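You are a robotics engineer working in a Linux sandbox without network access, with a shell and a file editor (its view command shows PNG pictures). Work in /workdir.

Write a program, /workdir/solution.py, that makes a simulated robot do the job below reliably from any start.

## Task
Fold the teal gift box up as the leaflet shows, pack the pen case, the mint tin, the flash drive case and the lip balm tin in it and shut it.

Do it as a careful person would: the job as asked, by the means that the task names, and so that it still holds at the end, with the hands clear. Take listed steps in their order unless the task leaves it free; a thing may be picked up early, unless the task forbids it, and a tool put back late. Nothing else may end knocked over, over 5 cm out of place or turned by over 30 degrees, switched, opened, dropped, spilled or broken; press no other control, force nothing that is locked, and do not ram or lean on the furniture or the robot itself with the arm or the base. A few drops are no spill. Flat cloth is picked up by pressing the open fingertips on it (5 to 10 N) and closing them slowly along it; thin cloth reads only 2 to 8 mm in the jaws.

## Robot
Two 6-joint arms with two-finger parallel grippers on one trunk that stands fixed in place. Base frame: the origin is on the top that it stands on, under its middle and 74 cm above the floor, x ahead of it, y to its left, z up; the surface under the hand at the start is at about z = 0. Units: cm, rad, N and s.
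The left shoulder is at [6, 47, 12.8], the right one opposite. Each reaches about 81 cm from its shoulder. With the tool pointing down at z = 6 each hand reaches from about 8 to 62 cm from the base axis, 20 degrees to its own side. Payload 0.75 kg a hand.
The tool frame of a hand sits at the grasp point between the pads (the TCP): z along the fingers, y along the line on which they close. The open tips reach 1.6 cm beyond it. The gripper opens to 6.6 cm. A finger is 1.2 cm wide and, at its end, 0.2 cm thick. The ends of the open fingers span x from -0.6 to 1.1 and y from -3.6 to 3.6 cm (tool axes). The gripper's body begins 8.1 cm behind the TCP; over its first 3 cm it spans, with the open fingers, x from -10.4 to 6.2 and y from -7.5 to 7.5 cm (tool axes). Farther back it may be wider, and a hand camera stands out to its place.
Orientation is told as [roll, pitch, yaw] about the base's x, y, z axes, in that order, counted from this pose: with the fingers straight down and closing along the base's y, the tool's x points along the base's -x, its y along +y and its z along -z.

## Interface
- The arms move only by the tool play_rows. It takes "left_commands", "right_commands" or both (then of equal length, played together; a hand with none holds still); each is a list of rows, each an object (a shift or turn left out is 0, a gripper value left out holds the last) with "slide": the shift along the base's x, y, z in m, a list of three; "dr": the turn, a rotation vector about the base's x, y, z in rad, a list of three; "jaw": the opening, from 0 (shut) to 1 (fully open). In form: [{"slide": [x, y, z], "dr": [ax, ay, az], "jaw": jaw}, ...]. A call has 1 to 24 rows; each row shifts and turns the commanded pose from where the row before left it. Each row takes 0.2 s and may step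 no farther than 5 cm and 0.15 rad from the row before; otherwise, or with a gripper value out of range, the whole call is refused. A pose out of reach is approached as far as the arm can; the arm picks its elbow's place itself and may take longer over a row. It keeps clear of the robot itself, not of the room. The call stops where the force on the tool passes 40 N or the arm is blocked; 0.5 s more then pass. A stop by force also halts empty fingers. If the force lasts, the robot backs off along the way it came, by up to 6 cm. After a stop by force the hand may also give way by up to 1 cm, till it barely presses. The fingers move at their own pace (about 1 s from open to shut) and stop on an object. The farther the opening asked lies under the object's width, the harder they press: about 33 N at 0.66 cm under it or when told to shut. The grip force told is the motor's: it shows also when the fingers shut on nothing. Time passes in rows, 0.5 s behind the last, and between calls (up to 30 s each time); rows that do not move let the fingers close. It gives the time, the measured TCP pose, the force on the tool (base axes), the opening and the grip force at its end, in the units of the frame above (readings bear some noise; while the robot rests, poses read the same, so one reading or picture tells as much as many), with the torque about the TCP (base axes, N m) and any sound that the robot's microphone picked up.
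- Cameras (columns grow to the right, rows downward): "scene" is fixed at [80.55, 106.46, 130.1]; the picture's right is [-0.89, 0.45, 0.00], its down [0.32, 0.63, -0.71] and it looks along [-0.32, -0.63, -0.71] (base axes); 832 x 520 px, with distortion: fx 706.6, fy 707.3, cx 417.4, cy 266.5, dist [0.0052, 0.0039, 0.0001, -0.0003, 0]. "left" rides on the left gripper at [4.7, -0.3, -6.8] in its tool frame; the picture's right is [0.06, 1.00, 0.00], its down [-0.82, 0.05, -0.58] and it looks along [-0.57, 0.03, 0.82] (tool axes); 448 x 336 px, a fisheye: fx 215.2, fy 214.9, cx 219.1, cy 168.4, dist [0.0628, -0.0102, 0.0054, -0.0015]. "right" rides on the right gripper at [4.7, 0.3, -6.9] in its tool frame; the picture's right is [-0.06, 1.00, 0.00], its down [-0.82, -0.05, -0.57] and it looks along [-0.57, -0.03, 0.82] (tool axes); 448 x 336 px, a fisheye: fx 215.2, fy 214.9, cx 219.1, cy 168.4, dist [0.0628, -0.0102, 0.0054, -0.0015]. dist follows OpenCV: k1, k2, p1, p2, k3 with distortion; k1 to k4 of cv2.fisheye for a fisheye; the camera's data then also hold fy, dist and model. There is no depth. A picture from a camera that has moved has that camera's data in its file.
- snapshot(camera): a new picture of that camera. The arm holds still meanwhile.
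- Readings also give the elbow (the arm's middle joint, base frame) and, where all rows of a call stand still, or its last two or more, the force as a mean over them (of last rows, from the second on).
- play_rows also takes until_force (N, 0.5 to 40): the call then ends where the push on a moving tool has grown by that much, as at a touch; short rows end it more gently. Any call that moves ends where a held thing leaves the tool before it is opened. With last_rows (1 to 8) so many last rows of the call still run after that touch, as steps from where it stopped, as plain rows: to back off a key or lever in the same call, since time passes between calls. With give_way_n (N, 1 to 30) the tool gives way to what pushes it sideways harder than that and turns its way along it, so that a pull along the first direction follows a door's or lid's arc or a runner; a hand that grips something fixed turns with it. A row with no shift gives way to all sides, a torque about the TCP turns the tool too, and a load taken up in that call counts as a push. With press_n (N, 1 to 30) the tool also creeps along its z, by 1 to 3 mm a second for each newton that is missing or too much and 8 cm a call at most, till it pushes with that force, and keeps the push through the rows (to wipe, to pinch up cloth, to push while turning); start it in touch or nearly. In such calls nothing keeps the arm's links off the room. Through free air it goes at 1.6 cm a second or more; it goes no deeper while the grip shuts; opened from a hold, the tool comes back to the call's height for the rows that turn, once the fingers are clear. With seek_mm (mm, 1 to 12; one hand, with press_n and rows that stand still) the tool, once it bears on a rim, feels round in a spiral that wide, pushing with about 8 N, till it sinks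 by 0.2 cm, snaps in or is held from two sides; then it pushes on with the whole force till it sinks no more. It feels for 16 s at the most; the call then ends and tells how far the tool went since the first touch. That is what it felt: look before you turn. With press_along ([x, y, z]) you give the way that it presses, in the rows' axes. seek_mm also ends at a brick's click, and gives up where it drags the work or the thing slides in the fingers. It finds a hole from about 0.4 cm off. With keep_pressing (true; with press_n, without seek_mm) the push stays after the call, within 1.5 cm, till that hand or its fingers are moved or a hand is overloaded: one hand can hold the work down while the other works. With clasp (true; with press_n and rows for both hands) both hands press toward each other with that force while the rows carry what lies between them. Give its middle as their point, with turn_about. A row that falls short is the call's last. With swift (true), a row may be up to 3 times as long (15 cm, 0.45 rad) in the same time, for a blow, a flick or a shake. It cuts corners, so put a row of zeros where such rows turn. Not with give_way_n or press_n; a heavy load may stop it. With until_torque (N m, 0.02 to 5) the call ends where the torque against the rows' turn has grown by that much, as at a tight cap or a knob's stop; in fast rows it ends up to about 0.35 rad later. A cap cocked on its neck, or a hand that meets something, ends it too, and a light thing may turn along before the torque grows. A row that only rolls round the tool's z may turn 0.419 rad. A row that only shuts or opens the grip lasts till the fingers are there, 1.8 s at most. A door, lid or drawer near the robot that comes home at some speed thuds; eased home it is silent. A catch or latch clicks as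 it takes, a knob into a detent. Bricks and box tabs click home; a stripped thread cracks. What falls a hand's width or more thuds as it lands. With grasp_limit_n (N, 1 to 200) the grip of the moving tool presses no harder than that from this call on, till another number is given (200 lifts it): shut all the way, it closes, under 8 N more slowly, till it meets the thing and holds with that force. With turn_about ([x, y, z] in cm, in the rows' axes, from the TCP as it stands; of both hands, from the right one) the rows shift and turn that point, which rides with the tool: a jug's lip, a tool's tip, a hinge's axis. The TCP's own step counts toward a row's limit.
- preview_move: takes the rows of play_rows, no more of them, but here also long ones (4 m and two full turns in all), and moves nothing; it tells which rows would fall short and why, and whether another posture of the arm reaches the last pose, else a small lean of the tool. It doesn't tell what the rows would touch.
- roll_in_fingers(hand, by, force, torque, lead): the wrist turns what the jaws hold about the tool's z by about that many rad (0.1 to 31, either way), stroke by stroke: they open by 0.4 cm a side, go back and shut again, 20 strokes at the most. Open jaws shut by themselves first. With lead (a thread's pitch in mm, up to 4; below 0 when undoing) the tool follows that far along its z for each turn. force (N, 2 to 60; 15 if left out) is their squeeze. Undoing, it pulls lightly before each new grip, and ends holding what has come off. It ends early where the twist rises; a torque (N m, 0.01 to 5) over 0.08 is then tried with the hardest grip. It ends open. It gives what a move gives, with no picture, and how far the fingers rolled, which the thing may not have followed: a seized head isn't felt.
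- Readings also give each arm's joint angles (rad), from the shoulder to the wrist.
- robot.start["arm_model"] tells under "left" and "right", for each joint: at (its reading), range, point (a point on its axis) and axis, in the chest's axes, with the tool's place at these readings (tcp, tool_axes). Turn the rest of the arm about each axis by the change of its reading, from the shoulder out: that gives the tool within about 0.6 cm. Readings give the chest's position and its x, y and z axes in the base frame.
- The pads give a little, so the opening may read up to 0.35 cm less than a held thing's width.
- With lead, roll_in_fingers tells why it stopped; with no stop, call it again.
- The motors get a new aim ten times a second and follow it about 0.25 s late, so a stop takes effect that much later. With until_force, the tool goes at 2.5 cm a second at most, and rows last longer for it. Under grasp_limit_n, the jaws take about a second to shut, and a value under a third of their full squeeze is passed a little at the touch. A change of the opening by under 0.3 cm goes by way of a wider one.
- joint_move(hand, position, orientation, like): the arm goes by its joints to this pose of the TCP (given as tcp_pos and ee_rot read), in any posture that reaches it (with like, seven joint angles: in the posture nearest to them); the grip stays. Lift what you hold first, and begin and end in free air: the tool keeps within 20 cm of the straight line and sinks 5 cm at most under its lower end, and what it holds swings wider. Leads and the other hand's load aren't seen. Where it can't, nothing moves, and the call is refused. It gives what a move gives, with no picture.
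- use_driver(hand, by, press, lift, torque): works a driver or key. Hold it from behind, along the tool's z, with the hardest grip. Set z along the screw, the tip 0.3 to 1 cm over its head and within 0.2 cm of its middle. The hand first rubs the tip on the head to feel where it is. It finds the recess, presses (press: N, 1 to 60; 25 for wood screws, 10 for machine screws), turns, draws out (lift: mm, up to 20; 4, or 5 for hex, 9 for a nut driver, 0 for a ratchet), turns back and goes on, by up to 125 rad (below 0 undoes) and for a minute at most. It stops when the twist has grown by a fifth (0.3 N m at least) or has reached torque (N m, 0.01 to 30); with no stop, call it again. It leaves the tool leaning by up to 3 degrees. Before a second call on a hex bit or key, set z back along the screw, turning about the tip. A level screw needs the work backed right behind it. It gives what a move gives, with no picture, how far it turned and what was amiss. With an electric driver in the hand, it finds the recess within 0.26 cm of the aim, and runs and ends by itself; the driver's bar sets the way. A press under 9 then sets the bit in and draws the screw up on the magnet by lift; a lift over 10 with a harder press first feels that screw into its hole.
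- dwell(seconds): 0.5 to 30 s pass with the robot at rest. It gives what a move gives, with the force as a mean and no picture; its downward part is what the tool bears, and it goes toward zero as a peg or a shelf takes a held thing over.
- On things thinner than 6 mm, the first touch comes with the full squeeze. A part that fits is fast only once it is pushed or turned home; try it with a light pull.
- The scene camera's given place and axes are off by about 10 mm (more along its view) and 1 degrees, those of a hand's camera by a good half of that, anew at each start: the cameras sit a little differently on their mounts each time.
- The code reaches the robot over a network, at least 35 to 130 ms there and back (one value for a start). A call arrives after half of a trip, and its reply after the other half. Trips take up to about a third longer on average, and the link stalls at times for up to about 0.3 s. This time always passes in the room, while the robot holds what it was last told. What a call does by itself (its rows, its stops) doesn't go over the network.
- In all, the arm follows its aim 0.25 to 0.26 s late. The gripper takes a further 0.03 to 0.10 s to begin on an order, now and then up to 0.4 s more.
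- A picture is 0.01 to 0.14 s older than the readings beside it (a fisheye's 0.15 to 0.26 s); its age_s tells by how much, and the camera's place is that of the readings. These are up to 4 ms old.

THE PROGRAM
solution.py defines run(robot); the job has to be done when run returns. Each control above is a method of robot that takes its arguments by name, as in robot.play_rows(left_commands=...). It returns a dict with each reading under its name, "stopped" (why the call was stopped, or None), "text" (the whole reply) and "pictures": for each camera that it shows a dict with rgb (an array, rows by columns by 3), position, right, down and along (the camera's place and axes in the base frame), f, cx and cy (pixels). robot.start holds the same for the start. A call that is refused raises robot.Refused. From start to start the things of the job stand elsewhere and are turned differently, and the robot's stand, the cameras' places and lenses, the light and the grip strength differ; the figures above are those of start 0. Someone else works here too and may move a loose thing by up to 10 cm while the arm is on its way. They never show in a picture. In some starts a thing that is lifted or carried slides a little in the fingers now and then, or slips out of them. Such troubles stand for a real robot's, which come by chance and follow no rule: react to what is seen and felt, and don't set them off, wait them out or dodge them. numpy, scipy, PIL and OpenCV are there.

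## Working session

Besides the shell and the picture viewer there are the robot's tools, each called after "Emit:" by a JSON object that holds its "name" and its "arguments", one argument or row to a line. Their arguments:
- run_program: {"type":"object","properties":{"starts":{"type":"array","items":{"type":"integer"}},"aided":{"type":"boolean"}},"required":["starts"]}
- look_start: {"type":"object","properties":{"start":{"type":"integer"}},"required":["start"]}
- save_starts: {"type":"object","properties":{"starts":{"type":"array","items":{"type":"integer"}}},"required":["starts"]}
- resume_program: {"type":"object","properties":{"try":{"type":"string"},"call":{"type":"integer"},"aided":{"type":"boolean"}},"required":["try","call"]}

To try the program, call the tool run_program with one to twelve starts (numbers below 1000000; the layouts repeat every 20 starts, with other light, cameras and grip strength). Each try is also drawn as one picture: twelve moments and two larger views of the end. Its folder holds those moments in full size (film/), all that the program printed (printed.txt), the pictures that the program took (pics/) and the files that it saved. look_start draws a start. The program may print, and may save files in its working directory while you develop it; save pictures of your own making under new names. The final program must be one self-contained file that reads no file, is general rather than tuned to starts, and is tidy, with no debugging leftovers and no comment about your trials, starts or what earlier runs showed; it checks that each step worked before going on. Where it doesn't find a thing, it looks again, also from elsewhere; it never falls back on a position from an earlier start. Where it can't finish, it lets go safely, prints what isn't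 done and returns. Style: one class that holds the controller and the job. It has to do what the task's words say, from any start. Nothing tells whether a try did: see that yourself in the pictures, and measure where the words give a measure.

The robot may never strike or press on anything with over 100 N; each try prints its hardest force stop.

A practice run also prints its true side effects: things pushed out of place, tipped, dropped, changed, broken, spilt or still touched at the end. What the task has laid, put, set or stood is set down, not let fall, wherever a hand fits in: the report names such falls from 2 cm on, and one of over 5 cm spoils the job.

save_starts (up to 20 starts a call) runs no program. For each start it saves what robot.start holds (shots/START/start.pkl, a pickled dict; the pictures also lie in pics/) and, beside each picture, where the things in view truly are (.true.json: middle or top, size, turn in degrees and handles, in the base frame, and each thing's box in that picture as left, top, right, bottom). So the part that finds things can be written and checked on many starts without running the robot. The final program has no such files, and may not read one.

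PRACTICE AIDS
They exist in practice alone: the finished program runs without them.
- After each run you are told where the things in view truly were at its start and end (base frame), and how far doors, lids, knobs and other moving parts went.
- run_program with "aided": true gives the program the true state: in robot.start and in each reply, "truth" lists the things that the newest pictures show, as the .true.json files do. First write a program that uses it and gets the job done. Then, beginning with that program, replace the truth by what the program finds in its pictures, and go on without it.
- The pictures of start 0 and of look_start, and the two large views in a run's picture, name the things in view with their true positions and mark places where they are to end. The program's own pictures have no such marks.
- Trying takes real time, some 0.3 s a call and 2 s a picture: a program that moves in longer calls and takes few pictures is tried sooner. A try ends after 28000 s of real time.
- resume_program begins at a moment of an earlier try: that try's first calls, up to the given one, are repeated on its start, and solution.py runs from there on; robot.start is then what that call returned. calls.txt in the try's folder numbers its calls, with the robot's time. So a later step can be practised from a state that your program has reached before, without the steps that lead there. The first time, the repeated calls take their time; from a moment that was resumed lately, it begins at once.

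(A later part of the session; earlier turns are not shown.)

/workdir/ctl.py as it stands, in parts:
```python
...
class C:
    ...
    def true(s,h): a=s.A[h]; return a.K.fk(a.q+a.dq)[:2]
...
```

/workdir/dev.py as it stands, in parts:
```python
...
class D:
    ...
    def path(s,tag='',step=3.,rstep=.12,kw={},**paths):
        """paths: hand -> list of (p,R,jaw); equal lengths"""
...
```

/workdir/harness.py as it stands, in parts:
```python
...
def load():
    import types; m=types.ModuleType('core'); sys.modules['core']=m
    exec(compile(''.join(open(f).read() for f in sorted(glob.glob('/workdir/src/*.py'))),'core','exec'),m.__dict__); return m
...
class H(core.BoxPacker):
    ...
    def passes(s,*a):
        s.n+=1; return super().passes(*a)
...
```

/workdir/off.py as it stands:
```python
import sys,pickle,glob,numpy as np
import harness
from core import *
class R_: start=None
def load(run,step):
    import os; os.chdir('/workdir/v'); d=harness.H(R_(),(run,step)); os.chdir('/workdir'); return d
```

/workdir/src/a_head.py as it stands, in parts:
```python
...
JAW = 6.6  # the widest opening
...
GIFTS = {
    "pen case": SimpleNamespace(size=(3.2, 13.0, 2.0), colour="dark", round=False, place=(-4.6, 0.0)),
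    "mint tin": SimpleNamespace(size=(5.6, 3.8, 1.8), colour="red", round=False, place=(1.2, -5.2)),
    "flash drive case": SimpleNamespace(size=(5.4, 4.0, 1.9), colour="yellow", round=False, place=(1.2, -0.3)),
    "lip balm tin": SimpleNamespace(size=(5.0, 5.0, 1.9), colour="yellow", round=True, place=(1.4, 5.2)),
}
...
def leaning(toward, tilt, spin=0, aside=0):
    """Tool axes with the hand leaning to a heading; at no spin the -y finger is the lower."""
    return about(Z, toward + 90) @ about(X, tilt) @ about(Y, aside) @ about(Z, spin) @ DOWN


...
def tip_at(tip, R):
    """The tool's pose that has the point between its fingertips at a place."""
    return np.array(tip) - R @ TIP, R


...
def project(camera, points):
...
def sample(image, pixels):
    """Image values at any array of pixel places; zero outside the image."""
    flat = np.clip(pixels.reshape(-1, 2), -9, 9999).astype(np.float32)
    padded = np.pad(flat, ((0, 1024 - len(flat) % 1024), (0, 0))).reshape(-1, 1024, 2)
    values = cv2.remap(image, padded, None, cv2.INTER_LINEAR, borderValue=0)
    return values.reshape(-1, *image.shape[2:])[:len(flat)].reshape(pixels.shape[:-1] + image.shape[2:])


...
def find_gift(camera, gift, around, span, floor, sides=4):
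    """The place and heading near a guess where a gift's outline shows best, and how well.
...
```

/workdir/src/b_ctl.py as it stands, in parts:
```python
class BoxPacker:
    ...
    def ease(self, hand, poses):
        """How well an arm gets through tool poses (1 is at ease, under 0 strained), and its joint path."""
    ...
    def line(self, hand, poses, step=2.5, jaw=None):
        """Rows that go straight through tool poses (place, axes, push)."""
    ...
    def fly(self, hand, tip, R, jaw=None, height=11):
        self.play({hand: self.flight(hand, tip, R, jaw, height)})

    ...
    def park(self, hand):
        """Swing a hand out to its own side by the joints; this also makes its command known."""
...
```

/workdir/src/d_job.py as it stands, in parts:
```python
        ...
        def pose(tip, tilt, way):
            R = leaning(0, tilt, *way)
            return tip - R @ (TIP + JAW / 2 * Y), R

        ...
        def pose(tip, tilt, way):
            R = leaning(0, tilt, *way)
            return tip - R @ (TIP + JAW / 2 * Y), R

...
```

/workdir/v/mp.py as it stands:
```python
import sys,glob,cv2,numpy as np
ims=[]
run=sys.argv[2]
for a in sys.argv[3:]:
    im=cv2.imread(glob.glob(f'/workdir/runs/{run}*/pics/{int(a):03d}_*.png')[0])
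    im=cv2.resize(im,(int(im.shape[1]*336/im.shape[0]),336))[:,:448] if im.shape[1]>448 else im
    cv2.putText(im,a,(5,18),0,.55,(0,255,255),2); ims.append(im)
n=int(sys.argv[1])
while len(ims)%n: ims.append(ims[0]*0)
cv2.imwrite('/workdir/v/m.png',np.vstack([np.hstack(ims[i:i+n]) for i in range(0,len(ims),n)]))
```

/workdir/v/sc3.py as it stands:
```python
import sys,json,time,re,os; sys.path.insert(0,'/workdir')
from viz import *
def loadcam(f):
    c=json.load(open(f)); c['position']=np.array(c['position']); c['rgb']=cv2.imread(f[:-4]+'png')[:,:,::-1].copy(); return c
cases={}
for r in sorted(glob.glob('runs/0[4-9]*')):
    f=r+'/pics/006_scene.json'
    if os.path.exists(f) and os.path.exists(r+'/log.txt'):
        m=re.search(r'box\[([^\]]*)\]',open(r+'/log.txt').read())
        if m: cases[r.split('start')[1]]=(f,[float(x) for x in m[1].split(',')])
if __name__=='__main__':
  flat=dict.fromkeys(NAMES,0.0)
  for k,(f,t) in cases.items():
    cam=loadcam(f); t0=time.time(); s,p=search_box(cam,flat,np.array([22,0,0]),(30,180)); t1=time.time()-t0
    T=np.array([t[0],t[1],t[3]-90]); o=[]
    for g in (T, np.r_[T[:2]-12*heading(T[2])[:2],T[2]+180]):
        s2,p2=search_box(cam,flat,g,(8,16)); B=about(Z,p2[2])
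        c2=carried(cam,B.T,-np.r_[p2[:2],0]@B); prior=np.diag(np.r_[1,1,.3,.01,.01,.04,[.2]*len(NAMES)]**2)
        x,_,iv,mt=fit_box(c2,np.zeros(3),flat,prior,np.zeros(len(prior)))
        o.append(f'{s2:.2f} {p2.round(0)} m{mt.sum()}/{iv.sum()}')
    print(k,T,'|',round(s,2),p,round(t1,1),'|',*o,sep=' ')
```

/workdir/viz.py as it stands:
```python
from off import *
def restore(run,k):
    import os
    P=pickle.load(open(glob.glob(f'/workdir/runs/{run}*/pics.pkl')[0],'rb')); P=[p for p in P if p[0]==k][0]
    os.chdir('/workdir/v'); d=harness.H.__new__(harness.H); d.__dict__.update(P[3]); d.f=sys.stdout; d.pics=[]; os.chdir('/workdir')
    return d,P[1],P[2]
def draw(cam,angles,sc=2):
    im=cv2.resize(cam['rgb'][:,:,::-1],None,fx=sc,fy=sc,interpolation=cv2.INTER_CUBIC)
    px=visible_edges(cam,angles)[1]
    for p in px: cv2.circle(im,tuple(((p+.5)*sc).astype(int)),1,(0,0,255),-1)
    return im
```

View /workdir/v/m.png

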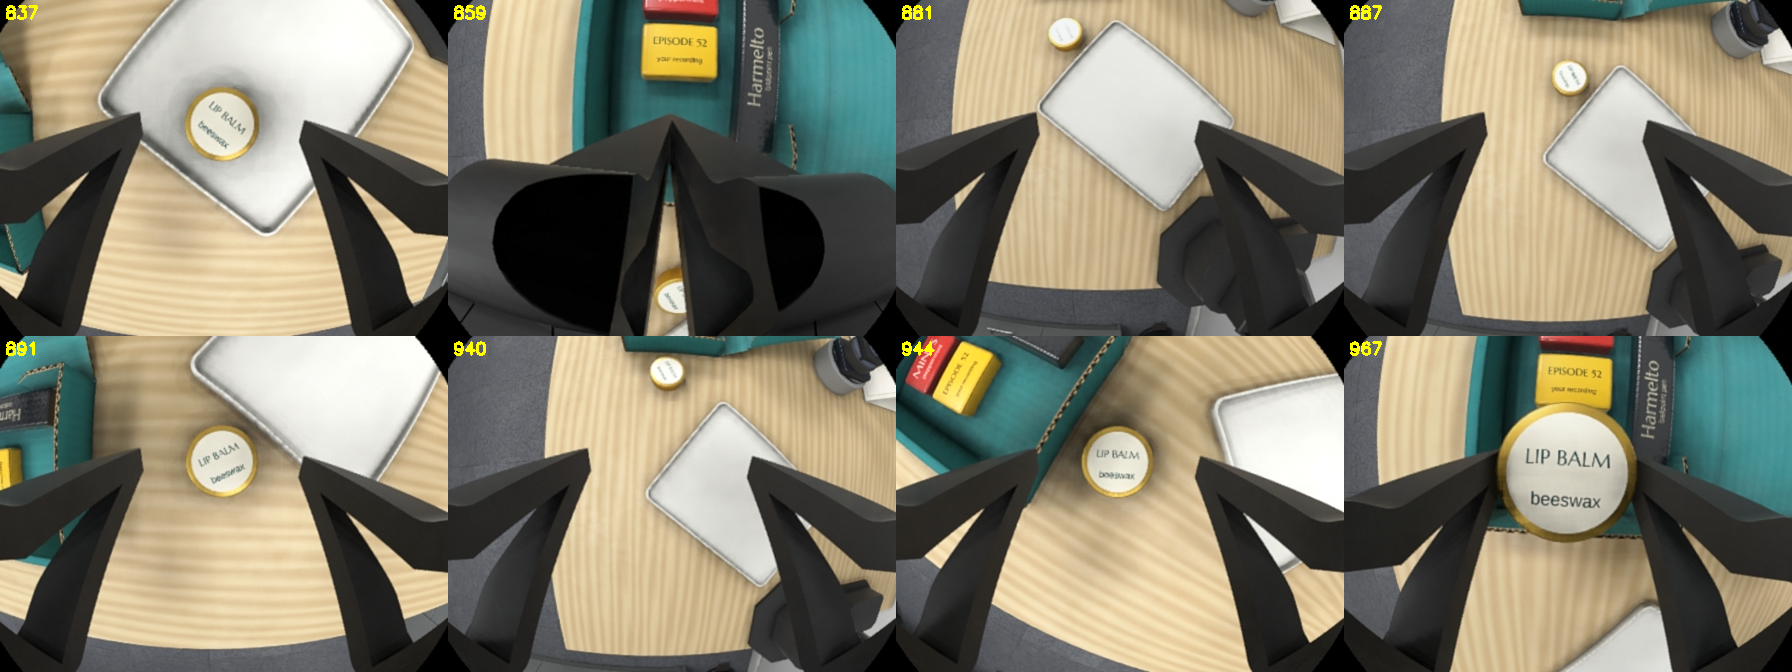

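```bash
cd /workdir && awk '/===== lip/{p=1} /===== shut/{p=0} p' runs/065_start13/log.txt | cut -c1-190 | head -50; grep -c "^[0-9]* grip" runs/0[67]*/log.txt | awk -F: '{s+=$2} END{print s, "grips logged"}'; grep -h "slipped\|missed" runs/0[67]*/log.txt | cut -c1-100
```

```text
881 ===== lip 1491.7
886 see lip  0.35 [-2.2 39.4  0. ] err [  0.3  -0.2 -53.3] off 
887 choose 1.0 (np.float64(0.0), 24, -90)
890 see lip  0.67 [-2.4 39.3  0. ] err [  0.1  -0.2 -53.3] off 
897 grip 0.81 0.84 [ 0.  -0.1  0. ] [-0.  1.  0.] 4.87 
898   TXT ['stopped in row 6 (left hand): the held thing left the tool; the commanded pose is now the measured one']
898 go on 5 {'left': array([-1.5,  0.5, -1.5]), 'right': array([ 0.1,  1. , -0.3])}
903 look l  74/74 d [-0.   -0.06 -0.02]  
903 TROUBLE the lip balm tin slipped from the fingers
907 attempt l e[ 0.2 -0.3  0.4] F[ 3 -6  0] r e[ 0.1 -0.   0.4] F[4 1 4] 
919 look r BAD 47/260 d [-1.46 -2.98  0.05]  ['be-', 'base', 's+', 'top', 'front', 's-', 'back', 'be+']
919 look r  219/243 d [-0.94 -0.11 -0.02]  
921 look l  260/271 d [-0.19  0.39 -0.03]  
926 see lip  0.35 [-2.3 38.8  0. ] err [  0.2  -0.2 -52.4] off 
927 choose 1.0 (np.float64(0.0), 24, -90)
930 see lip  0.66 [-2.5 38.8  0. ] err [  0.1  -0.1 -52.4] off 
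936 feel l e[ 0.  -0.   0.2] F[ 2  3 15] 
938 grip 0.76 0.88 [ 0.1 -0.1  0.1] [ 3. -2. -0.] 4.88 
939   TXT ['stopped in row 6 (left hand): the held thing left the tool; the commanded pose is now the measured one']
939 go on 5 {'left': array([-2.2,  1.5, -0.1]), 'right': array([ 0.1, -1.2,  0.9])}
941 put l e[ 0.1 -0.   0.4] F[-1  4  0] 
944 look l  74/74 d [ 0.03 -0.06  0.02]  
944 TROUBLE the lip balm tin slipped from the fingers
960 look r BAD 45/261 d [-1.47 -2.85  0.07]  ['be-', 'base', 's+', 'top', 'front', 's-', 'back', 'be+']
960 look r  215/239 d [-0.49 -0.46 -0.01]  
962 look l  262/271 d [-0.14  0.19 -0.02]  
967 see lip  0.36 [-2.5 38.9  0. ] err [  0.2  -0.  -52.4] off 
968 choose 1.0 (np.float64(0.0), 24, -90)
971 see lip  0.67 [-2.6 38.9  0. ] err [  0.1  -0.  -52.4] off 
977 feel l e[0.  0.  0.2] F[ 0  2 15] 
979 grip 0.77 0.88 [0.2 0.  0.1] [-1.  1. -0.] 4.85 
984 look l  74/74 d [ 0.   -0.11  0.02]  
984 see lip  0.72 [1.4 5.  0. ] err [ 0.  -0.1 37.7] off [-0.1 -0.1]
992 put 0.11 [ 0.1 -0.1  0.3] [ 0. -1.  6.] 4.85 
994 set_down  box[31.1, -8.1, 0.2, 97.0, 0]
996 in_place l e[-0.1  0.1 -0.5] F[-3  5 -2] 
998 look l  80/80 d [-0.52 -0.26  0.01]  
998 see lip  0.7 [1.1 5.1 0. ] err [-0.  -0.1 36.6] off [-0.3 -0.1]
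69 grips logged
201 TROUBLE the left hand missed the front ear+
903 TROUBLE the lip balm tin slipped from the fingers
944 TROUBLE the lip balm tin slipped from the fingers
```

```bash
cd /workdir && python3 v/mp.py 4 080_start69 641 644 667 670 674 710 713 717 720 724 727 730 734 757
```

```text
(no output)
```

View /workdir/v/m.png

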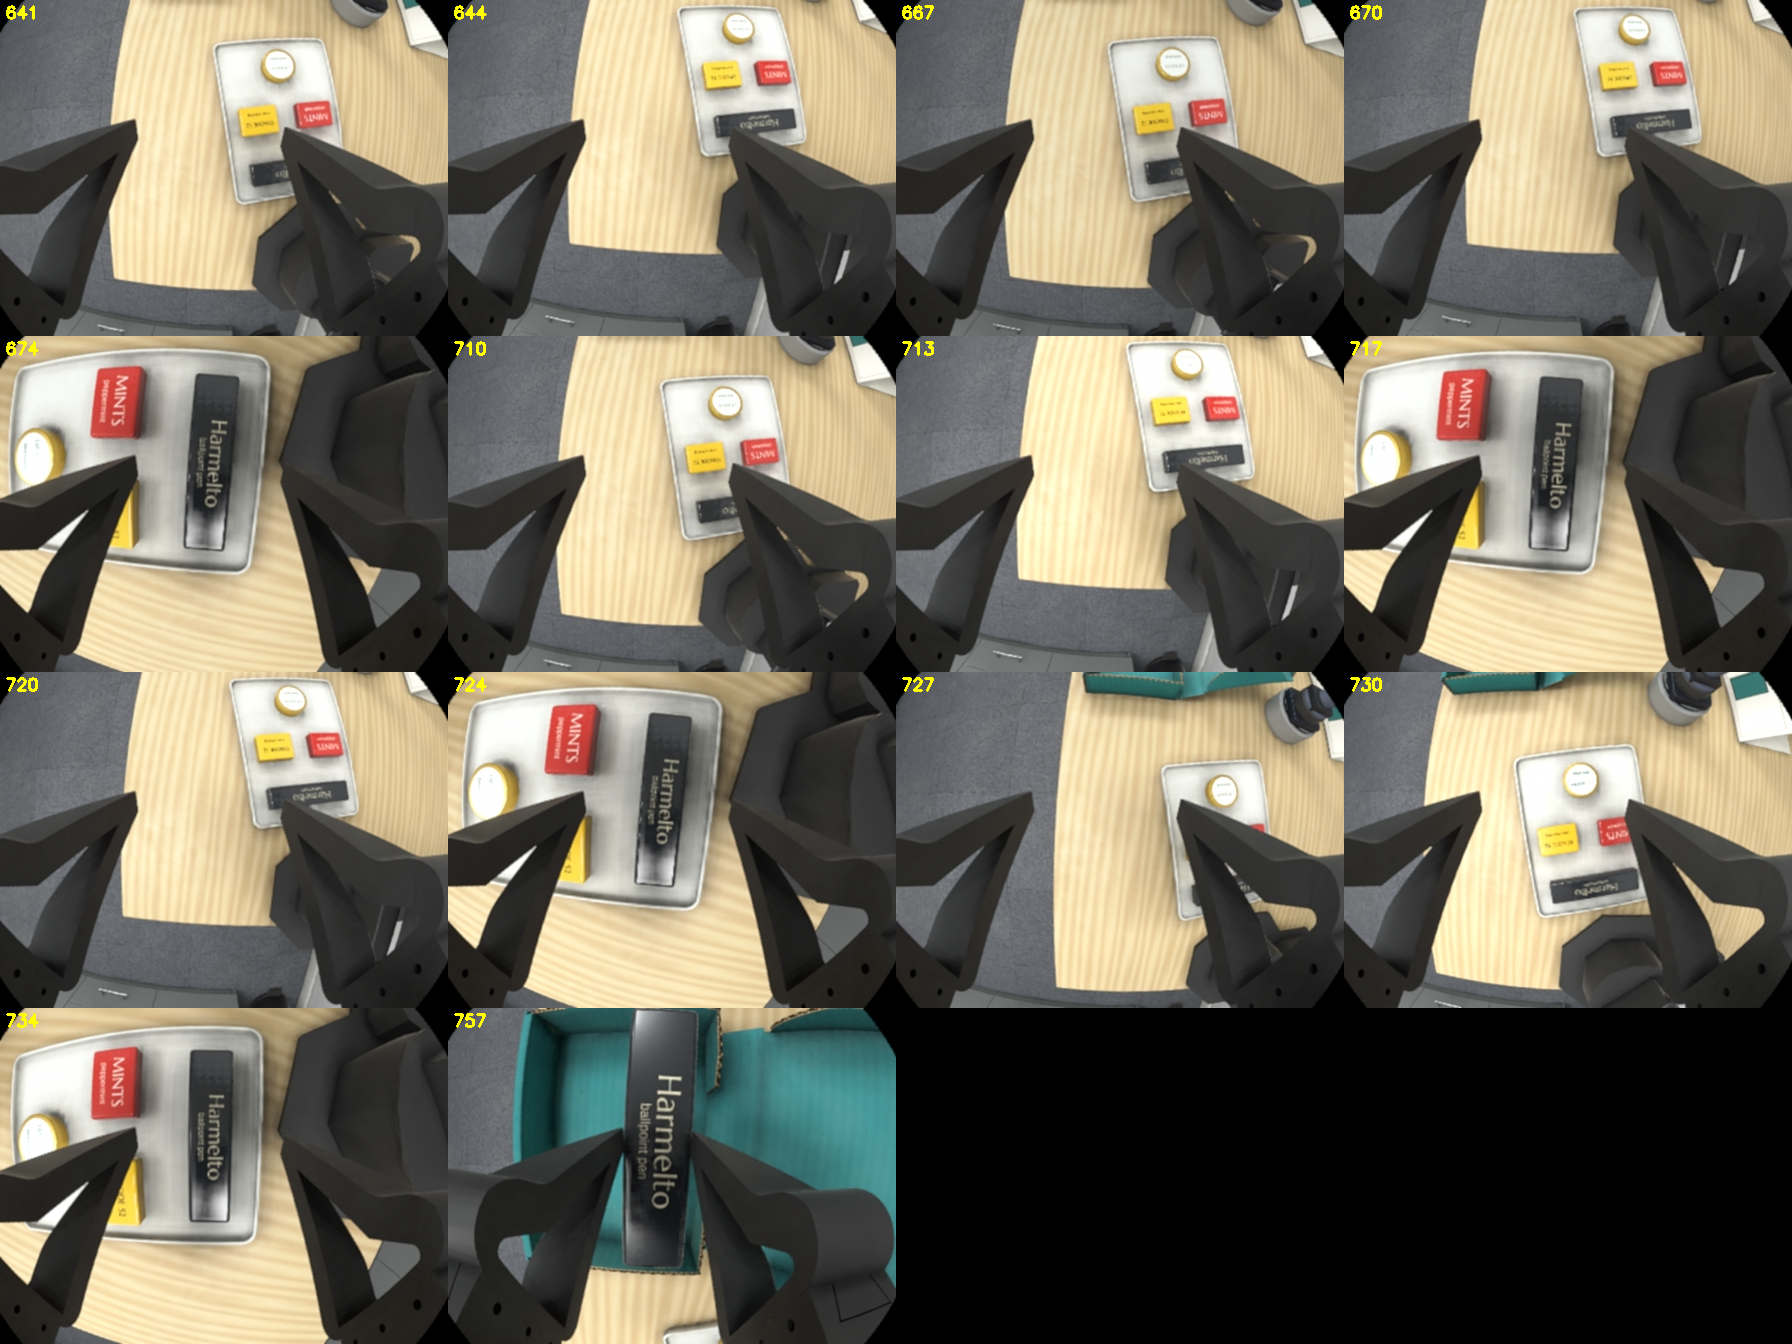

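```bash
cd /workdir && cat > v/g2.py <<'E'
import sys; sys.path.insert(0,'/workdir/v'); sys.path.insert(0,'/workdir')
from sc3 import *
for k in (641,644,674,717,724,727,730,734):
    cam=loadcam(f'runs/080_start69/pics/{k}_left.json')
    print(k,[(p.round(1),round(float(s),2)) for p,s in (find_gift(cam,GIFTS['pen case'],np.array([12.1,31.6]),12,0.4,sides) for sides in (4,3))])
import json
for k in range(20):
    T={}
    for f in glob.glob(f'shots/{k}/**/*.true.json',recursive=True):
        d=json.load(open(f)); d=d if isinstance(d,list) else d.get('things') or d.get('truth')
        for t in d:
            if t['name'] in GIFTS or t['name']=='gift tray': T[t['name']]=(t['centre'][0],t['centre'][1],t['yaw'])
    print(k,T); pickle.dump(T,open(f'v/T{k}.pkl','wb'))
E
python3 v/g2.py; awk '$1>=622 && $1<=665' runs/080_start69/calls.txt | cut -d' ' -f1,4- | tr '\n' ';'
```

```text
641 [(array([ 12.6,  30.2, -66.6]), 0.27), (array([ 11.2,  38.7, -51.9]), 0.52)]
644 [(array([ 12.9,  30.9, -73.9]), 0.44), (array([ 12.9,  31. , -74.5]), 0.71)]
674 [(array([ 12.1,  31. , -76.5]), 0.43), (array([19.1, 20.8, 40.8]), 0.65)]
717 [(array([ 12.1,  30.9, -76.5]), 0.45), (array([ 12.4,  31. , -75.2]), 0.67)]
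724 [(array([ 12.1,  31. , -75.2]), 0.38), (array([ 12.4,  31. , -75.9]), 0.66)]
727 [(array([11.3, 25.1, 36.7]), 0.19), (array([  7.9,  37.5, -81.2]), 0.36)]
730 [(array([ 12.4,  30.6, -75.2]), 0.6), (array([ 12.4,  30.6, -75.9]), 0.8)]
734 [(array([ 12.1,  30.8, -75.9]), 0.55), (array([18.2, 20.2, 37.4]), 0.69)]
0 {'pen case': (23.4, 33.9, -22.0), 'mint tin': (16.7, 28.5, -22.0), 'flash drive case': (24.7, 25.4, -22.0), 'lip balm tin': (17.9, 19.8, -22.0), 'gift tray': (20.5, 26.5, -22.0)}
1 {'pen case': (13.5, 29.6, 51.0), 'mint tin': (16.6, 21.5, 51.0), 'flash drive case': (22.0, 28.3, 51.0), 'lip balm tin': (25.3, 20.1, 51.0), 'gift tray': (19.7, 24.6, 51.0)}
2 {'pen case': (20.3, 19.2, -103.0), 'mint tin': (13.9, 25.0, -103.0), 'flash drive case': (12.0, 16.6, -103.0), 'lip balm tin': (5.5, 22.5, -103.0), 'gift tray': (12.5, 20.9, -103.0)}
3 {'pen case': (22.4, 21.3, -126.0), 'mint tin': (18.9, 29.2, -126.0), 'flash drive case': (13.8, 22.3, -126.0), 'lip balm tin': (10.2, 30.3, -126.0), 'gift tray': (16.0, 26.0, -126.0)}
4 {'pen case': (25.7, 21.4, -115.0), 'mint tin': (20.7, 28.5, -115.0), 'flash drive case': (17.1, 20.7, -115.0), 'lip balm tin': (11.9, 27.8, -115.0), 'gift tray': (18.4, 24.8, -115.0)}
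5 {'pen case': (24.7, 28.2, -25.0), 'mint tin': (17.7, 23.3, -25.0), 'flash drive case': (25.4, 19.6, -25.0), 'lip balm tin': (18.3, 14.5, -25.0), 'gift tray': (21.3, 21.0, -25.0)}
6 {'pen case': (23.3, 23.2, -73.0), 'mint tin': (14.9, 25.2, -73.0), 'flash drive case': (17.4, 16.9, -73.0), 'lip balm tin': (8.8, 18.8, -73.0), 'gift tray': (15.7, 20.9, -73.0)}
7 {'pen case': (25.7, 21.1, -97.0), 'mint tin': (18.8, 26.3, -97.0), 'flash drive case': (17.7, 17.8, -97.0), 'lip balm tin': (10.6, 22.9, -97.0), 'gift tray': (17.8, 22.1, -97.0)}
8 {'pen case': (22.8, 31.9, 10.0), 'mint tin': (19.9, 23.8, 10.0), 'flash drive case': (28.4, 25.3, 10.0), 'lip balm tin': (25.5, 16.9, 10.0), 'gift tray': (24.3, 24.0, 10.0)}
9 {'pen case': (12.1, 31.6, 13.0), 'mint tin': (9.6, 23.3, 13.0), 'flash drive case': (18.0, 25.2, 13.0), 'lip balm tin': (15.4, 16.8, 13.0), 'gift tray': (13.9, 23.8, 13.0)}
10 {'pen case': (26.4, 20.5, 82.0), 'mint tin': (33.2, 15.2, 82.0), 'flash drive case': (34.5, 23.7, 82.0), 'lip balm tin': (41.5, 18.3, 82.0), 'gift tray': (34.3, 19.3, 82.0)}
11 {'pen case': (24.5, 14.1, 96.0), 'mint tin': (32.4, 10.5, 96.0), 'flash drive case': (31.5, 19.1, 96.0), 'lip balm tin': (39.6, 15.6, 96.0), 'gift tray': (32.5, 14.9, 96.0)}
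12 {'pen case': (12.8, 18.1, 153.0), 'mint tin': (20.1, 22.8, 153.0), 'flash drive case': (12.4, 26.7, 153.0), 'lip balm tin': (19.7, 31.6, 153.0), 'gift tray': (16.5, 25.2, 153.0)}
13 {'pen case': (35.9, 22.8, -118.0), 'mint tin': (31.3, 30.2, -118.0), 'flash drive case': (27.3, 22.6, -118.0), 'lip balm tin': (22.5, 30.0, -118.0), 'gift tray': (28.9, 26.6, -118.0)}
14 {'pen case': (26.1, 21.7, -94.0), 'mint tin': (18.9, 26.6, -94.0), 'flash drive case': (18.3, 18.0, -94.0), 'lip balm tin': (10.9, 22.8, -94.0)}
15 {'pen case': (14.0, 16.7, 142.0), 'mint tin': (22.0, 19.9, 142.0), 'flash drive case': (15.2, 25.3, 142.0), 'lip balm tin': (23.4, 28.7, 142.0), 'gift tray': (18.9, 23.0, 142.0)}
16 {'pen case': (22.0, 34.1, -19.0), 'mint tin': (15.5, 28.3, -19.0), 'flash drive case': (23.7, 25.6, -19.0), 'lip balm tin': (17.2, 19.7, -19.0), 'gift tray': (19.5, 26.5, -19.0)}
17 {'pen case': (18.2, -12.3, -3.0), 'mint tin': (13.5, -19.5, -3.0), 'flash drive case': (22.1, -20.0, -3.0), 'lip balm tin': (17.4, -27.4, -3.0), 'gift tray': (17.8, -20.2, -3.0)}
18 {'pen case': (19.9, 32.3, 57.0), 'mint tin': (23.9, 24.6, 57.0), 'flash drive case': (28.6, 31.8, 57.0), 'lip balm tin': (32.7, 24.0, 57.0), 'gift tray': (26.7, 27.9, 57.0)}
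19 {'pen case': (15.3, 15.2, 136.0), 'mint tin': (23.6, 17.5, 136.0), 'flash drive case': (17.4, 23.5, 136.0), 'lip balm tin': (25.9, 26.1, 136.0), 'gift tray': (20.9, 20.9, 136.0)}
622 play_rows;623 play_rows;624 play_rows;625 play_rows;626 play_rows;627 play_rows;628 play_rows;629 play_rows;630 play_rows;631 play_rows;632 play_rows;633 play_rows;634 play_rows;635 play_rows;636 play_rows;637 play_rows;638 play_rows;639 joint_move;640 play_rows;641 joint_move;642 play_rows;643 joint_move;644 play_rows;645 joint_move;646 snapshot;647 play_rows;648 dwell;649 snapshot;650 dwell;651 snapshot;652 play_rows;653 joint_move;654 play_rows;655 dwell;656 snapshot;657 play_rows;658 dwell;659 snapshot;660 preview_move;661 play_rows;662 dwell;663 snapshot;664 play_rows;665 dwell;
```

```bash
cd /workdir && cat > v/r1.py <<'E'
import sys; sys.path.insert(0,'/workdir')
from off import *
d=load('079_start33','pen'); d.state[:]=0; d.state[:3]=[29.5,-7.5,0]; d.f=sys.stdout
for k in range(20):
    if k==17: continue
    T=pickle.load(open(f'v/T{k}.pkl','rb')); o=[]
    for name,g in GIFTS.items():
        x,y,yaw=T[name]; pose=np.array([x-29.5,y+7.5,yaw+90*(name=='pen case')])
        r={}
        for tilt in (24,14,4):
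          for spin in (-90,90):
            r[tilt,spin]=max(d.ease('left',[tip_at((*pose[:2],z),leaning(pose[2]+t,tilt,spin)) for z in (8.5,.6)])[0] for t in (range(0,360,30) if g.round else (90,270)))
        if max(r[24,-90],r[14,-90])<0.9: o.append((name,T[name],{k:round(float(v),1) for k,v in r.items()}))
    print(k,*o,sep='\n   ') if o else 0
E
python3 v/r1.py
```

```text
9
   ('pen case', (12.1, 31.6, 13.0), {(24, -90): 0.3, (24, 90): 0.1, (14, -90): -0.2, (14, 90): -0.3, (4, -90): -0.5, (4, 90): -0.5})
```

```bash
cd /workdir && python3 - <<'E'
import pickle,cv2,numpy as np,sys
sys.path.insert(0,'.')
from off import *
s=pickle.load(open('shots/17/start.pkl','rb')); c=s['pictures']['scene']
xs=np.arange(-30,70,0.125); ys=np.arange(70,-70,-0.125)
P=np.stack(np.meshgrid(xs,ys,0.0),-1)[:,:,0]
top=sample(c['rgb'],project(c,P))[:,:,::-1].copy()
for x in range(-30,70,10): cv2.line(top,(int((x+30)*8),0),(int((x+30)*8),1120),(255,0,0),1); cv2.putText(top,str(x),(int((x+30)*8)+2,14),0,.5,(0,0,255),2)
for y in range(-70,70,10): cv2.line(top,(0,int((70-y)*8)),(800,int((70-y)*8)),(255,0,0),1); cv2.putText(top,str(y),(2,int((70-y)*8)),0,.5,(0,0,255),2)
im=np.zeros((1120,1632,3),np.uint8); im[:,:800]=top; im[:520,800:]=c['rgb'][:,:,::-1]; im[520:856,800:1248]=s['pictures']['left']['rgb'][:,:,::-1]
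cv2.imwrite('v/m.png',im)
E
```

```text
(no output)
```

View /workdir/v/m.png

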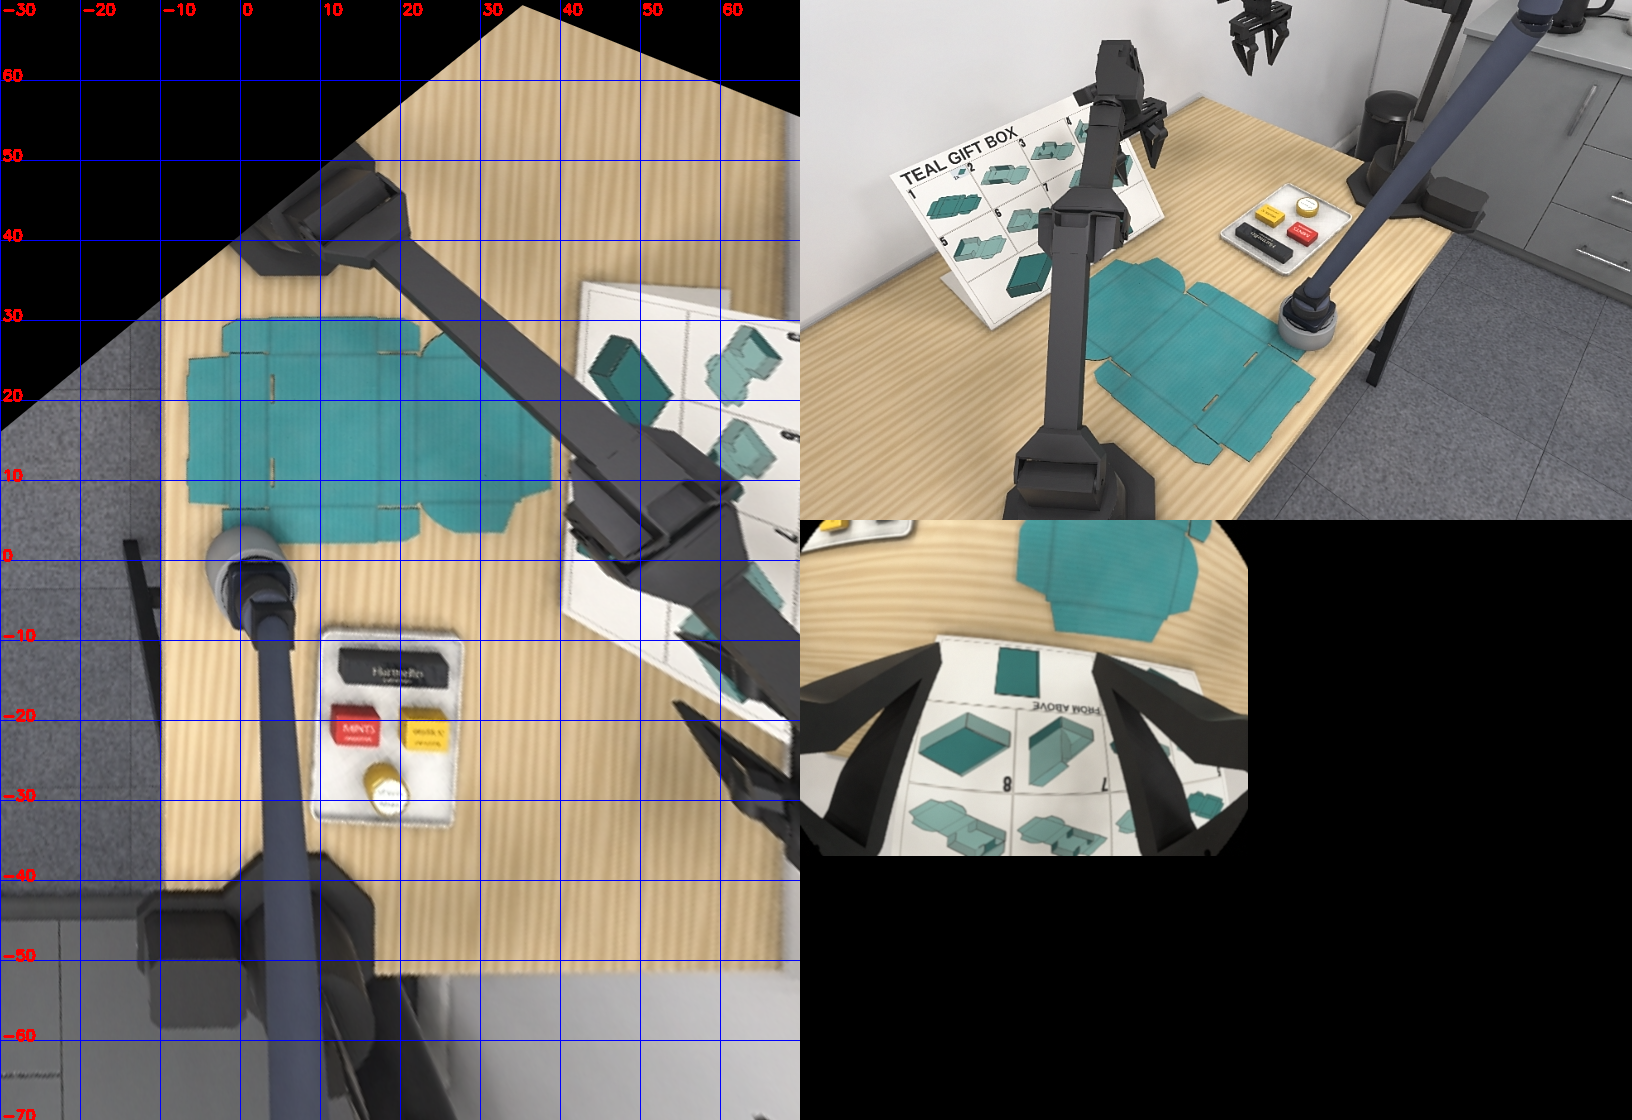

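```bash
cd /workdir && cp solution.py v/sol_080.py && cat > solution.py <<'E'
import sys; sys.path.insert(0,'/workdir')
import harness
from core import *
def run(robot):
    d=harness.H(robot); d.park('left'); d.park('right'); d.state[:3]=[29.5,-7.5,0]
    d.fly('left',(26-29.5,36+7.5,22),leaning(90,30,-90),JAW)
    for tilt,aside in ((24,0),(24,10),(24,-10),(14,10),(14,-10),(30,0),(24,16),(24,-16)):
        o=[]
        for k in (-2,-1,0,1,2,3):
            at=np.array([12.1,31.6])+k*np.array([-.37,.93])-[29.5,-7.5]
            e,path=d.ease('left',[tip_at((*at,z),leaning(13,tilt,-90,aside)) for z in (8.5,.3)])
            o.append((round(float(e),1),d.passes('left',path) if path else None))
        print(tilt,aside,o)
E
```

```text
(no output)
```

Emit:
{"name": "run_program", "arguments": {
  "starts": [9],
  "aided": true
}}

```text
start 9: the program ran to its end; ended at 10 s after 53 calls; force stops 0; side effects: none; picture: runs/081_start9/film.png
truly, at the start (base frame, cm): teal gift box middle [20.0, -17.0, 0.2], turned 90.0 degrees; pen case middle [12.1, 31.6, 1.4], turned 13.0 degrees; teal gift box inside top [19.8, -17.0, 0.3], turned 90.0 degrees; mint tin middle [9.6, 23.3, 1.3], turned 13.0 degrees; flash drive case middle [18.0, 25.2, 1.4], turned 13.0 degrees; lip balm tin middle [15.4, 16.8, 1.4], turned 13.0 degrees; teal gift box left front ear middle [29.7, -29.0, 0.2], turned to -0.0 degrees (shut 90.0, open 0.0); teal gift box left side middle [20.0, -29.0, 0.2], turned to 0.0 degrees (shut 90.0, open 0.0); teal gift box inner wall middle [34.8, -17.0, 0.2], turned to 0.0 degrees (shut 90.0, open 0.0); teal gift box wall top middle [32.2, -17.0, 0.2], turned to -0.0 degrees (shut 90.0, open 0.0); teal gift box front wall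 middle [29.5, -17.0, 0.2], turned to -0.0 degrees (shut 90.0, open 0.0); gift tray middle [13.9, 23.8, 0.6], turned 13.0 degrees; teal gift box left back ear middle [10.5, -29.0, 0.2], turned to 0.0 degrees (shut 90.0, open 0.0)
truly, at the end (base frame, cm): teal gift box middle [20.0, -17.0, 0.2], turned 90.0 degrees; pen case middle [12.1, 31.6, 1.4], turned 13.0 degrees; teal gift box inside top [19.8, -17.0, 0.3], turned 90.0 degrees; mint tin middle [9.6, 23.3, 1.3], turned 13.0 degrees; flash drive case middle [18.0, 25.2, 1.4], turned 13.0 degrees; lip balm tin middle [15.4, 16.8, 1.4], turned 13.0 degrees; teal gift box left front ear middle [29.7, -29.0, 0.2], turned to -0.0 degrees (shut 90.0, open 0.0); gift tray middle [13.9, 23.8, 0.6], turned 13.0 degrees; teal gift box left side middle [20.0, -29.0, 0.2], turned to 0.0 degrees (shut 90.0, open 0.0); teal gift box left back ear middle [10.5, -29.0, 0.2], turned to 0.0 degrees (shut 90.0, open 0.0); teal gift box front wall middle [29.5, -17.0, 0.2], turned to -0.0 degrees (shut 90.0, open 0.0); teal gift box wall top middle [32.2, -17.0, 0.2], turned to -0.0 degrees (shut 90.0, open 0.0); teal gift box inner wall middle [34.8, -17.0, 0.2], turned to 0.0 degrees (shut 90.0, open 0.0); teal gift box left lid wing middle [1.1, -28.0, 0.2], turned to 0.0 degrees (shut 90.0, open 0.0); teal gift box back wall middle [10.4, -17.0, 0.2], turned to -0.0 degrees (shut 90.0, open 0.0)
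truly, parts that move: teal gift box left front ear turns from 90 (shut) to 0 (open) degrees: -0 at the start, -0 to -0 on the way, -0 at the end; teal gift box left side turns from 90 (shut) to 0 (open) degrees: 0 at the start, 0 to 0 on the way, 0 at the end; teal gift box inner wall turns from 90 (shut) to 0 (open) degrees: 0 at the start, 0 to 0 on the way, 0 at the end; teal gift box wall top turns from 90 (shut) to 0 (open) degrees: -0 at the start, -0 to -0 on the way, -0 at the end; teal gift box front wall turns from 90 (shut) to 0 (open) degrees: -0 at the start, -0 to -0 on the way, -0 at the end; teal gift box left back ear turns from 90 (shut) to 0 (open) degrees: 0 at the start, 0 to 0 on the way, 0 at the end; teal gift box left lid wing turns from 90 (shut) to 0 (open) degrees: 0 at the start, 0 to 0 on the way, 0 at the end; teal gift box back wall turns from 90 (shut) to 0 (open) degrees: -0 at the start, -0 to -0 on the way, -0 at the end
24 0 [(1.0, True), (0.9, True), (0.3, False), (-0.3, False), (-0.9, False), (-1.5, False)]
24 10 [(0.5, False), (-0.2, False), (-0.8, False), (-1.4, False), (-2.0, False), (-2.6, False)]
24 -10 [(1.0, True), (1.0, True), (1.0, True), (0.9, True), (0.2, False), (-0.4, False)]
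14 10 [(-0.1, False), (-0.7, False), (-1.3, False), (-2.0, False), (-2.6, False), (-3.2, False)]
14 -10 [(1.0, True), (1.0, True), (1.0, True), (0.4, True), (-0.3, False), (-0.9, False)]
30 0 [(1.0, True), (1.0, True), (0.6, False), (0.0, False), (-0.5, False), (-1.1, False)]
24 16 [(-0.2, False), (-0.8, False), (-1.4, False), (-2.0, False), (-2.6, False), (-3.2, False)]
24 -16 [(1.0, True), (1.0, True), (1.0, True), (1.0, True), (1.0, False), (0.4, False)]
```

```bash
cd /workdir && cat runs/081*/log.txt | cut -c1-230 | head -20
```

```text
1 run  box[20.0, -17.0, 0.2, 90.0, 0]
8 preview left hand would fall short: row 5 (row 5: the arm would meet the robot's body; short by 2.2 cm and 0.0 rad; no clear posture reaches the last pose from here; it does with the tool turned by [0.122, 0.
9 preview left hand would fall short: row 5 (row 5: the arm would meet the robot's body; short by 5.4 cm and 0.0 rad; no clear posture reaches the last pose from here; it does with the tool turned by [0.227, 0.
10 preview left hand would fall short: row 5 (row 5: the arm would meet the robot's body; short by 7.5 cm and 0.0 rad; no clear posture reaches the last pose from here; it does with the tool turned by [0.471, 0.
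11 preview left hand would fall short: row 4, 5 (row 4: the arm would meet the robot's body; short by 0.5 cm and 0.035 rad; no clear posture reaches the last pose from here)
12 preview left hand would fall short: row 5 (row 5: the arm would meet the robot's body; short by 1.5 cm and 0.0 rad; no clear posture reaches the last pose from here; it does with the tool turned by [0.105, 0.
13 preview left hand would fall short: row 5 (row 5: the arm would meet the robot's body; short by 3.0 cm and 0.0 rad; no clear posture reaches the last pose from here; it does with the tool turned by [0.105, 0.
14 preview left hand would fall short: row 5 (row 5: the arm would meet the robot's body; short by 5.5 cm and 0.0 rad; no clear posture reaches the last pose from here; it does with the tool turned by [0.227, 0.
15 preview left hand would fall short: row 5 (row 5: the arm would meet the robot's body; short by 7.2 cm and 0.0 rad; no clear posture reaches the last pose from here; it does with the tool turned by [0.471, 0.
16 preview left hand would fall short: row 5 (row 5: the arm would meet the robot's body; short by 8.2 cm and 0.0 rad; no clear posture reaches the last pose from here)
17 preview left hand would fall short: row 4, 5 (row 4: the arm would meet the robot's body; short by 1.3 cm and 0.087 rad; no clear posture reaches the last pose from here)
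22 preview left hand would fall short: row 5 (row 5: the arm would meet the robot's body; short by 6.1 cm and 0.0 rad; no clear posture reaches the last pose from here; it does with the tool turned by [0.14, 0.2
23 preview left hand would fall short: row 5 (row 5: the arm would meet the robot's body; short by 8.0 cm and 0.0 rad; no clear posture reaches the last pose from here)
24 preview left hand would fall short: row 5 (row 5: the arm would meet the robot's body; short by 1.4 cm and 0.0 rad; no clear posture reaches the last pose from here; it does with the tool turned by [0.122, 0.
25 preview left hand would fall short: row 5 (row 5: the arm would meet the robot's body; short by 2.9 cm and 0.0 rad; no clear posture reaches the last pose from here; it does with the tool turned by [0.122, 0.
26 preview left hand would fall short: row 5 (row 5: the arm would meet the robot's body; short by 5.4 cm and 0.0 rad; no clear posture reaches the last pose from here; it does with the tool turned by [0.244, 0.
27 preview left hand would fall short: row 5 (row 5: the arm would meet the robot's body; short by 6.8 cm and 0.0 rad; no clear posture reaches the last pose from here; it does with the tool turned by [0.489, 0.
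28 preview left hand would fall short: row 5 (row 5: the arm would meet the robot's body; short by 8.2 cm and 0.0 rad; no clear posture reaches the last pose from here)
29 preview left hand would fall short: row 4, 5 (row 4: the arm would meet the robot's body; short by 1.2 cm and 0.087 rad; no clear posture reaches the last pose from here)
34 preview left hand would fall short: row 5 (row 5: the arm would meet the robot's body; short by 6.0 cm and 0.0 rad; no clear posture reaches the last pose from here; it does with the tool turned by [0.14, 0.2
```

```bash
cd /workdir; ls; wc -l src/*.py; cat build.py; cat H
```

```text
H
L
LV
Q
__pycache__
bench.py
bench2.py
boxm.py
build.py
cam.py
crop.py
ctl.py
dev.py
ed.py
harness.py
kin.py
mont.py
off.py
old
ops.py
pics
runs
shots
solution.py
src
start0
t1.py
t10.py
t2.py
t3.py
t4.py
t5.py
t6.py
t7.py
t8.py
t9.py
v
viz.py
  482 src/a_head.py
  392 src/b_ctl.py
  247 src/c_job.py
  348 src/d_job.py
  114 src/e_pack.py
   71 src/f_steps.py
 1654 total
import glob,re,sys
src=''.join(open(f).read() for f in sorted(glob.glob('/workdir/src/*.py')))
out=''.join(l for l in src.splitlines(True) if not re.match(r'\s*self\.(note|rec|seen)\(',l))
out=re.sub(r'\n{4,}','\n\n\n',out)
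compile(out,'solution','exec')
open('/workdir/'+(sys.argv[1] if len(sys.argv)>1 else 'solution.py'),'w').write(out)
print(len(out.splitlines()),'lines; longest',max(map(len,out.splitlines())))
#!/bin/bash
# write a harness solution; args go to harness.go
printf "import sys; sys.path.insert(0,'/workdir')\nimport harness\ndef run(robot): harness.go(robot$1)\n" > /workdir/solution.py; cat /workdir/solution.py | tail -1
```

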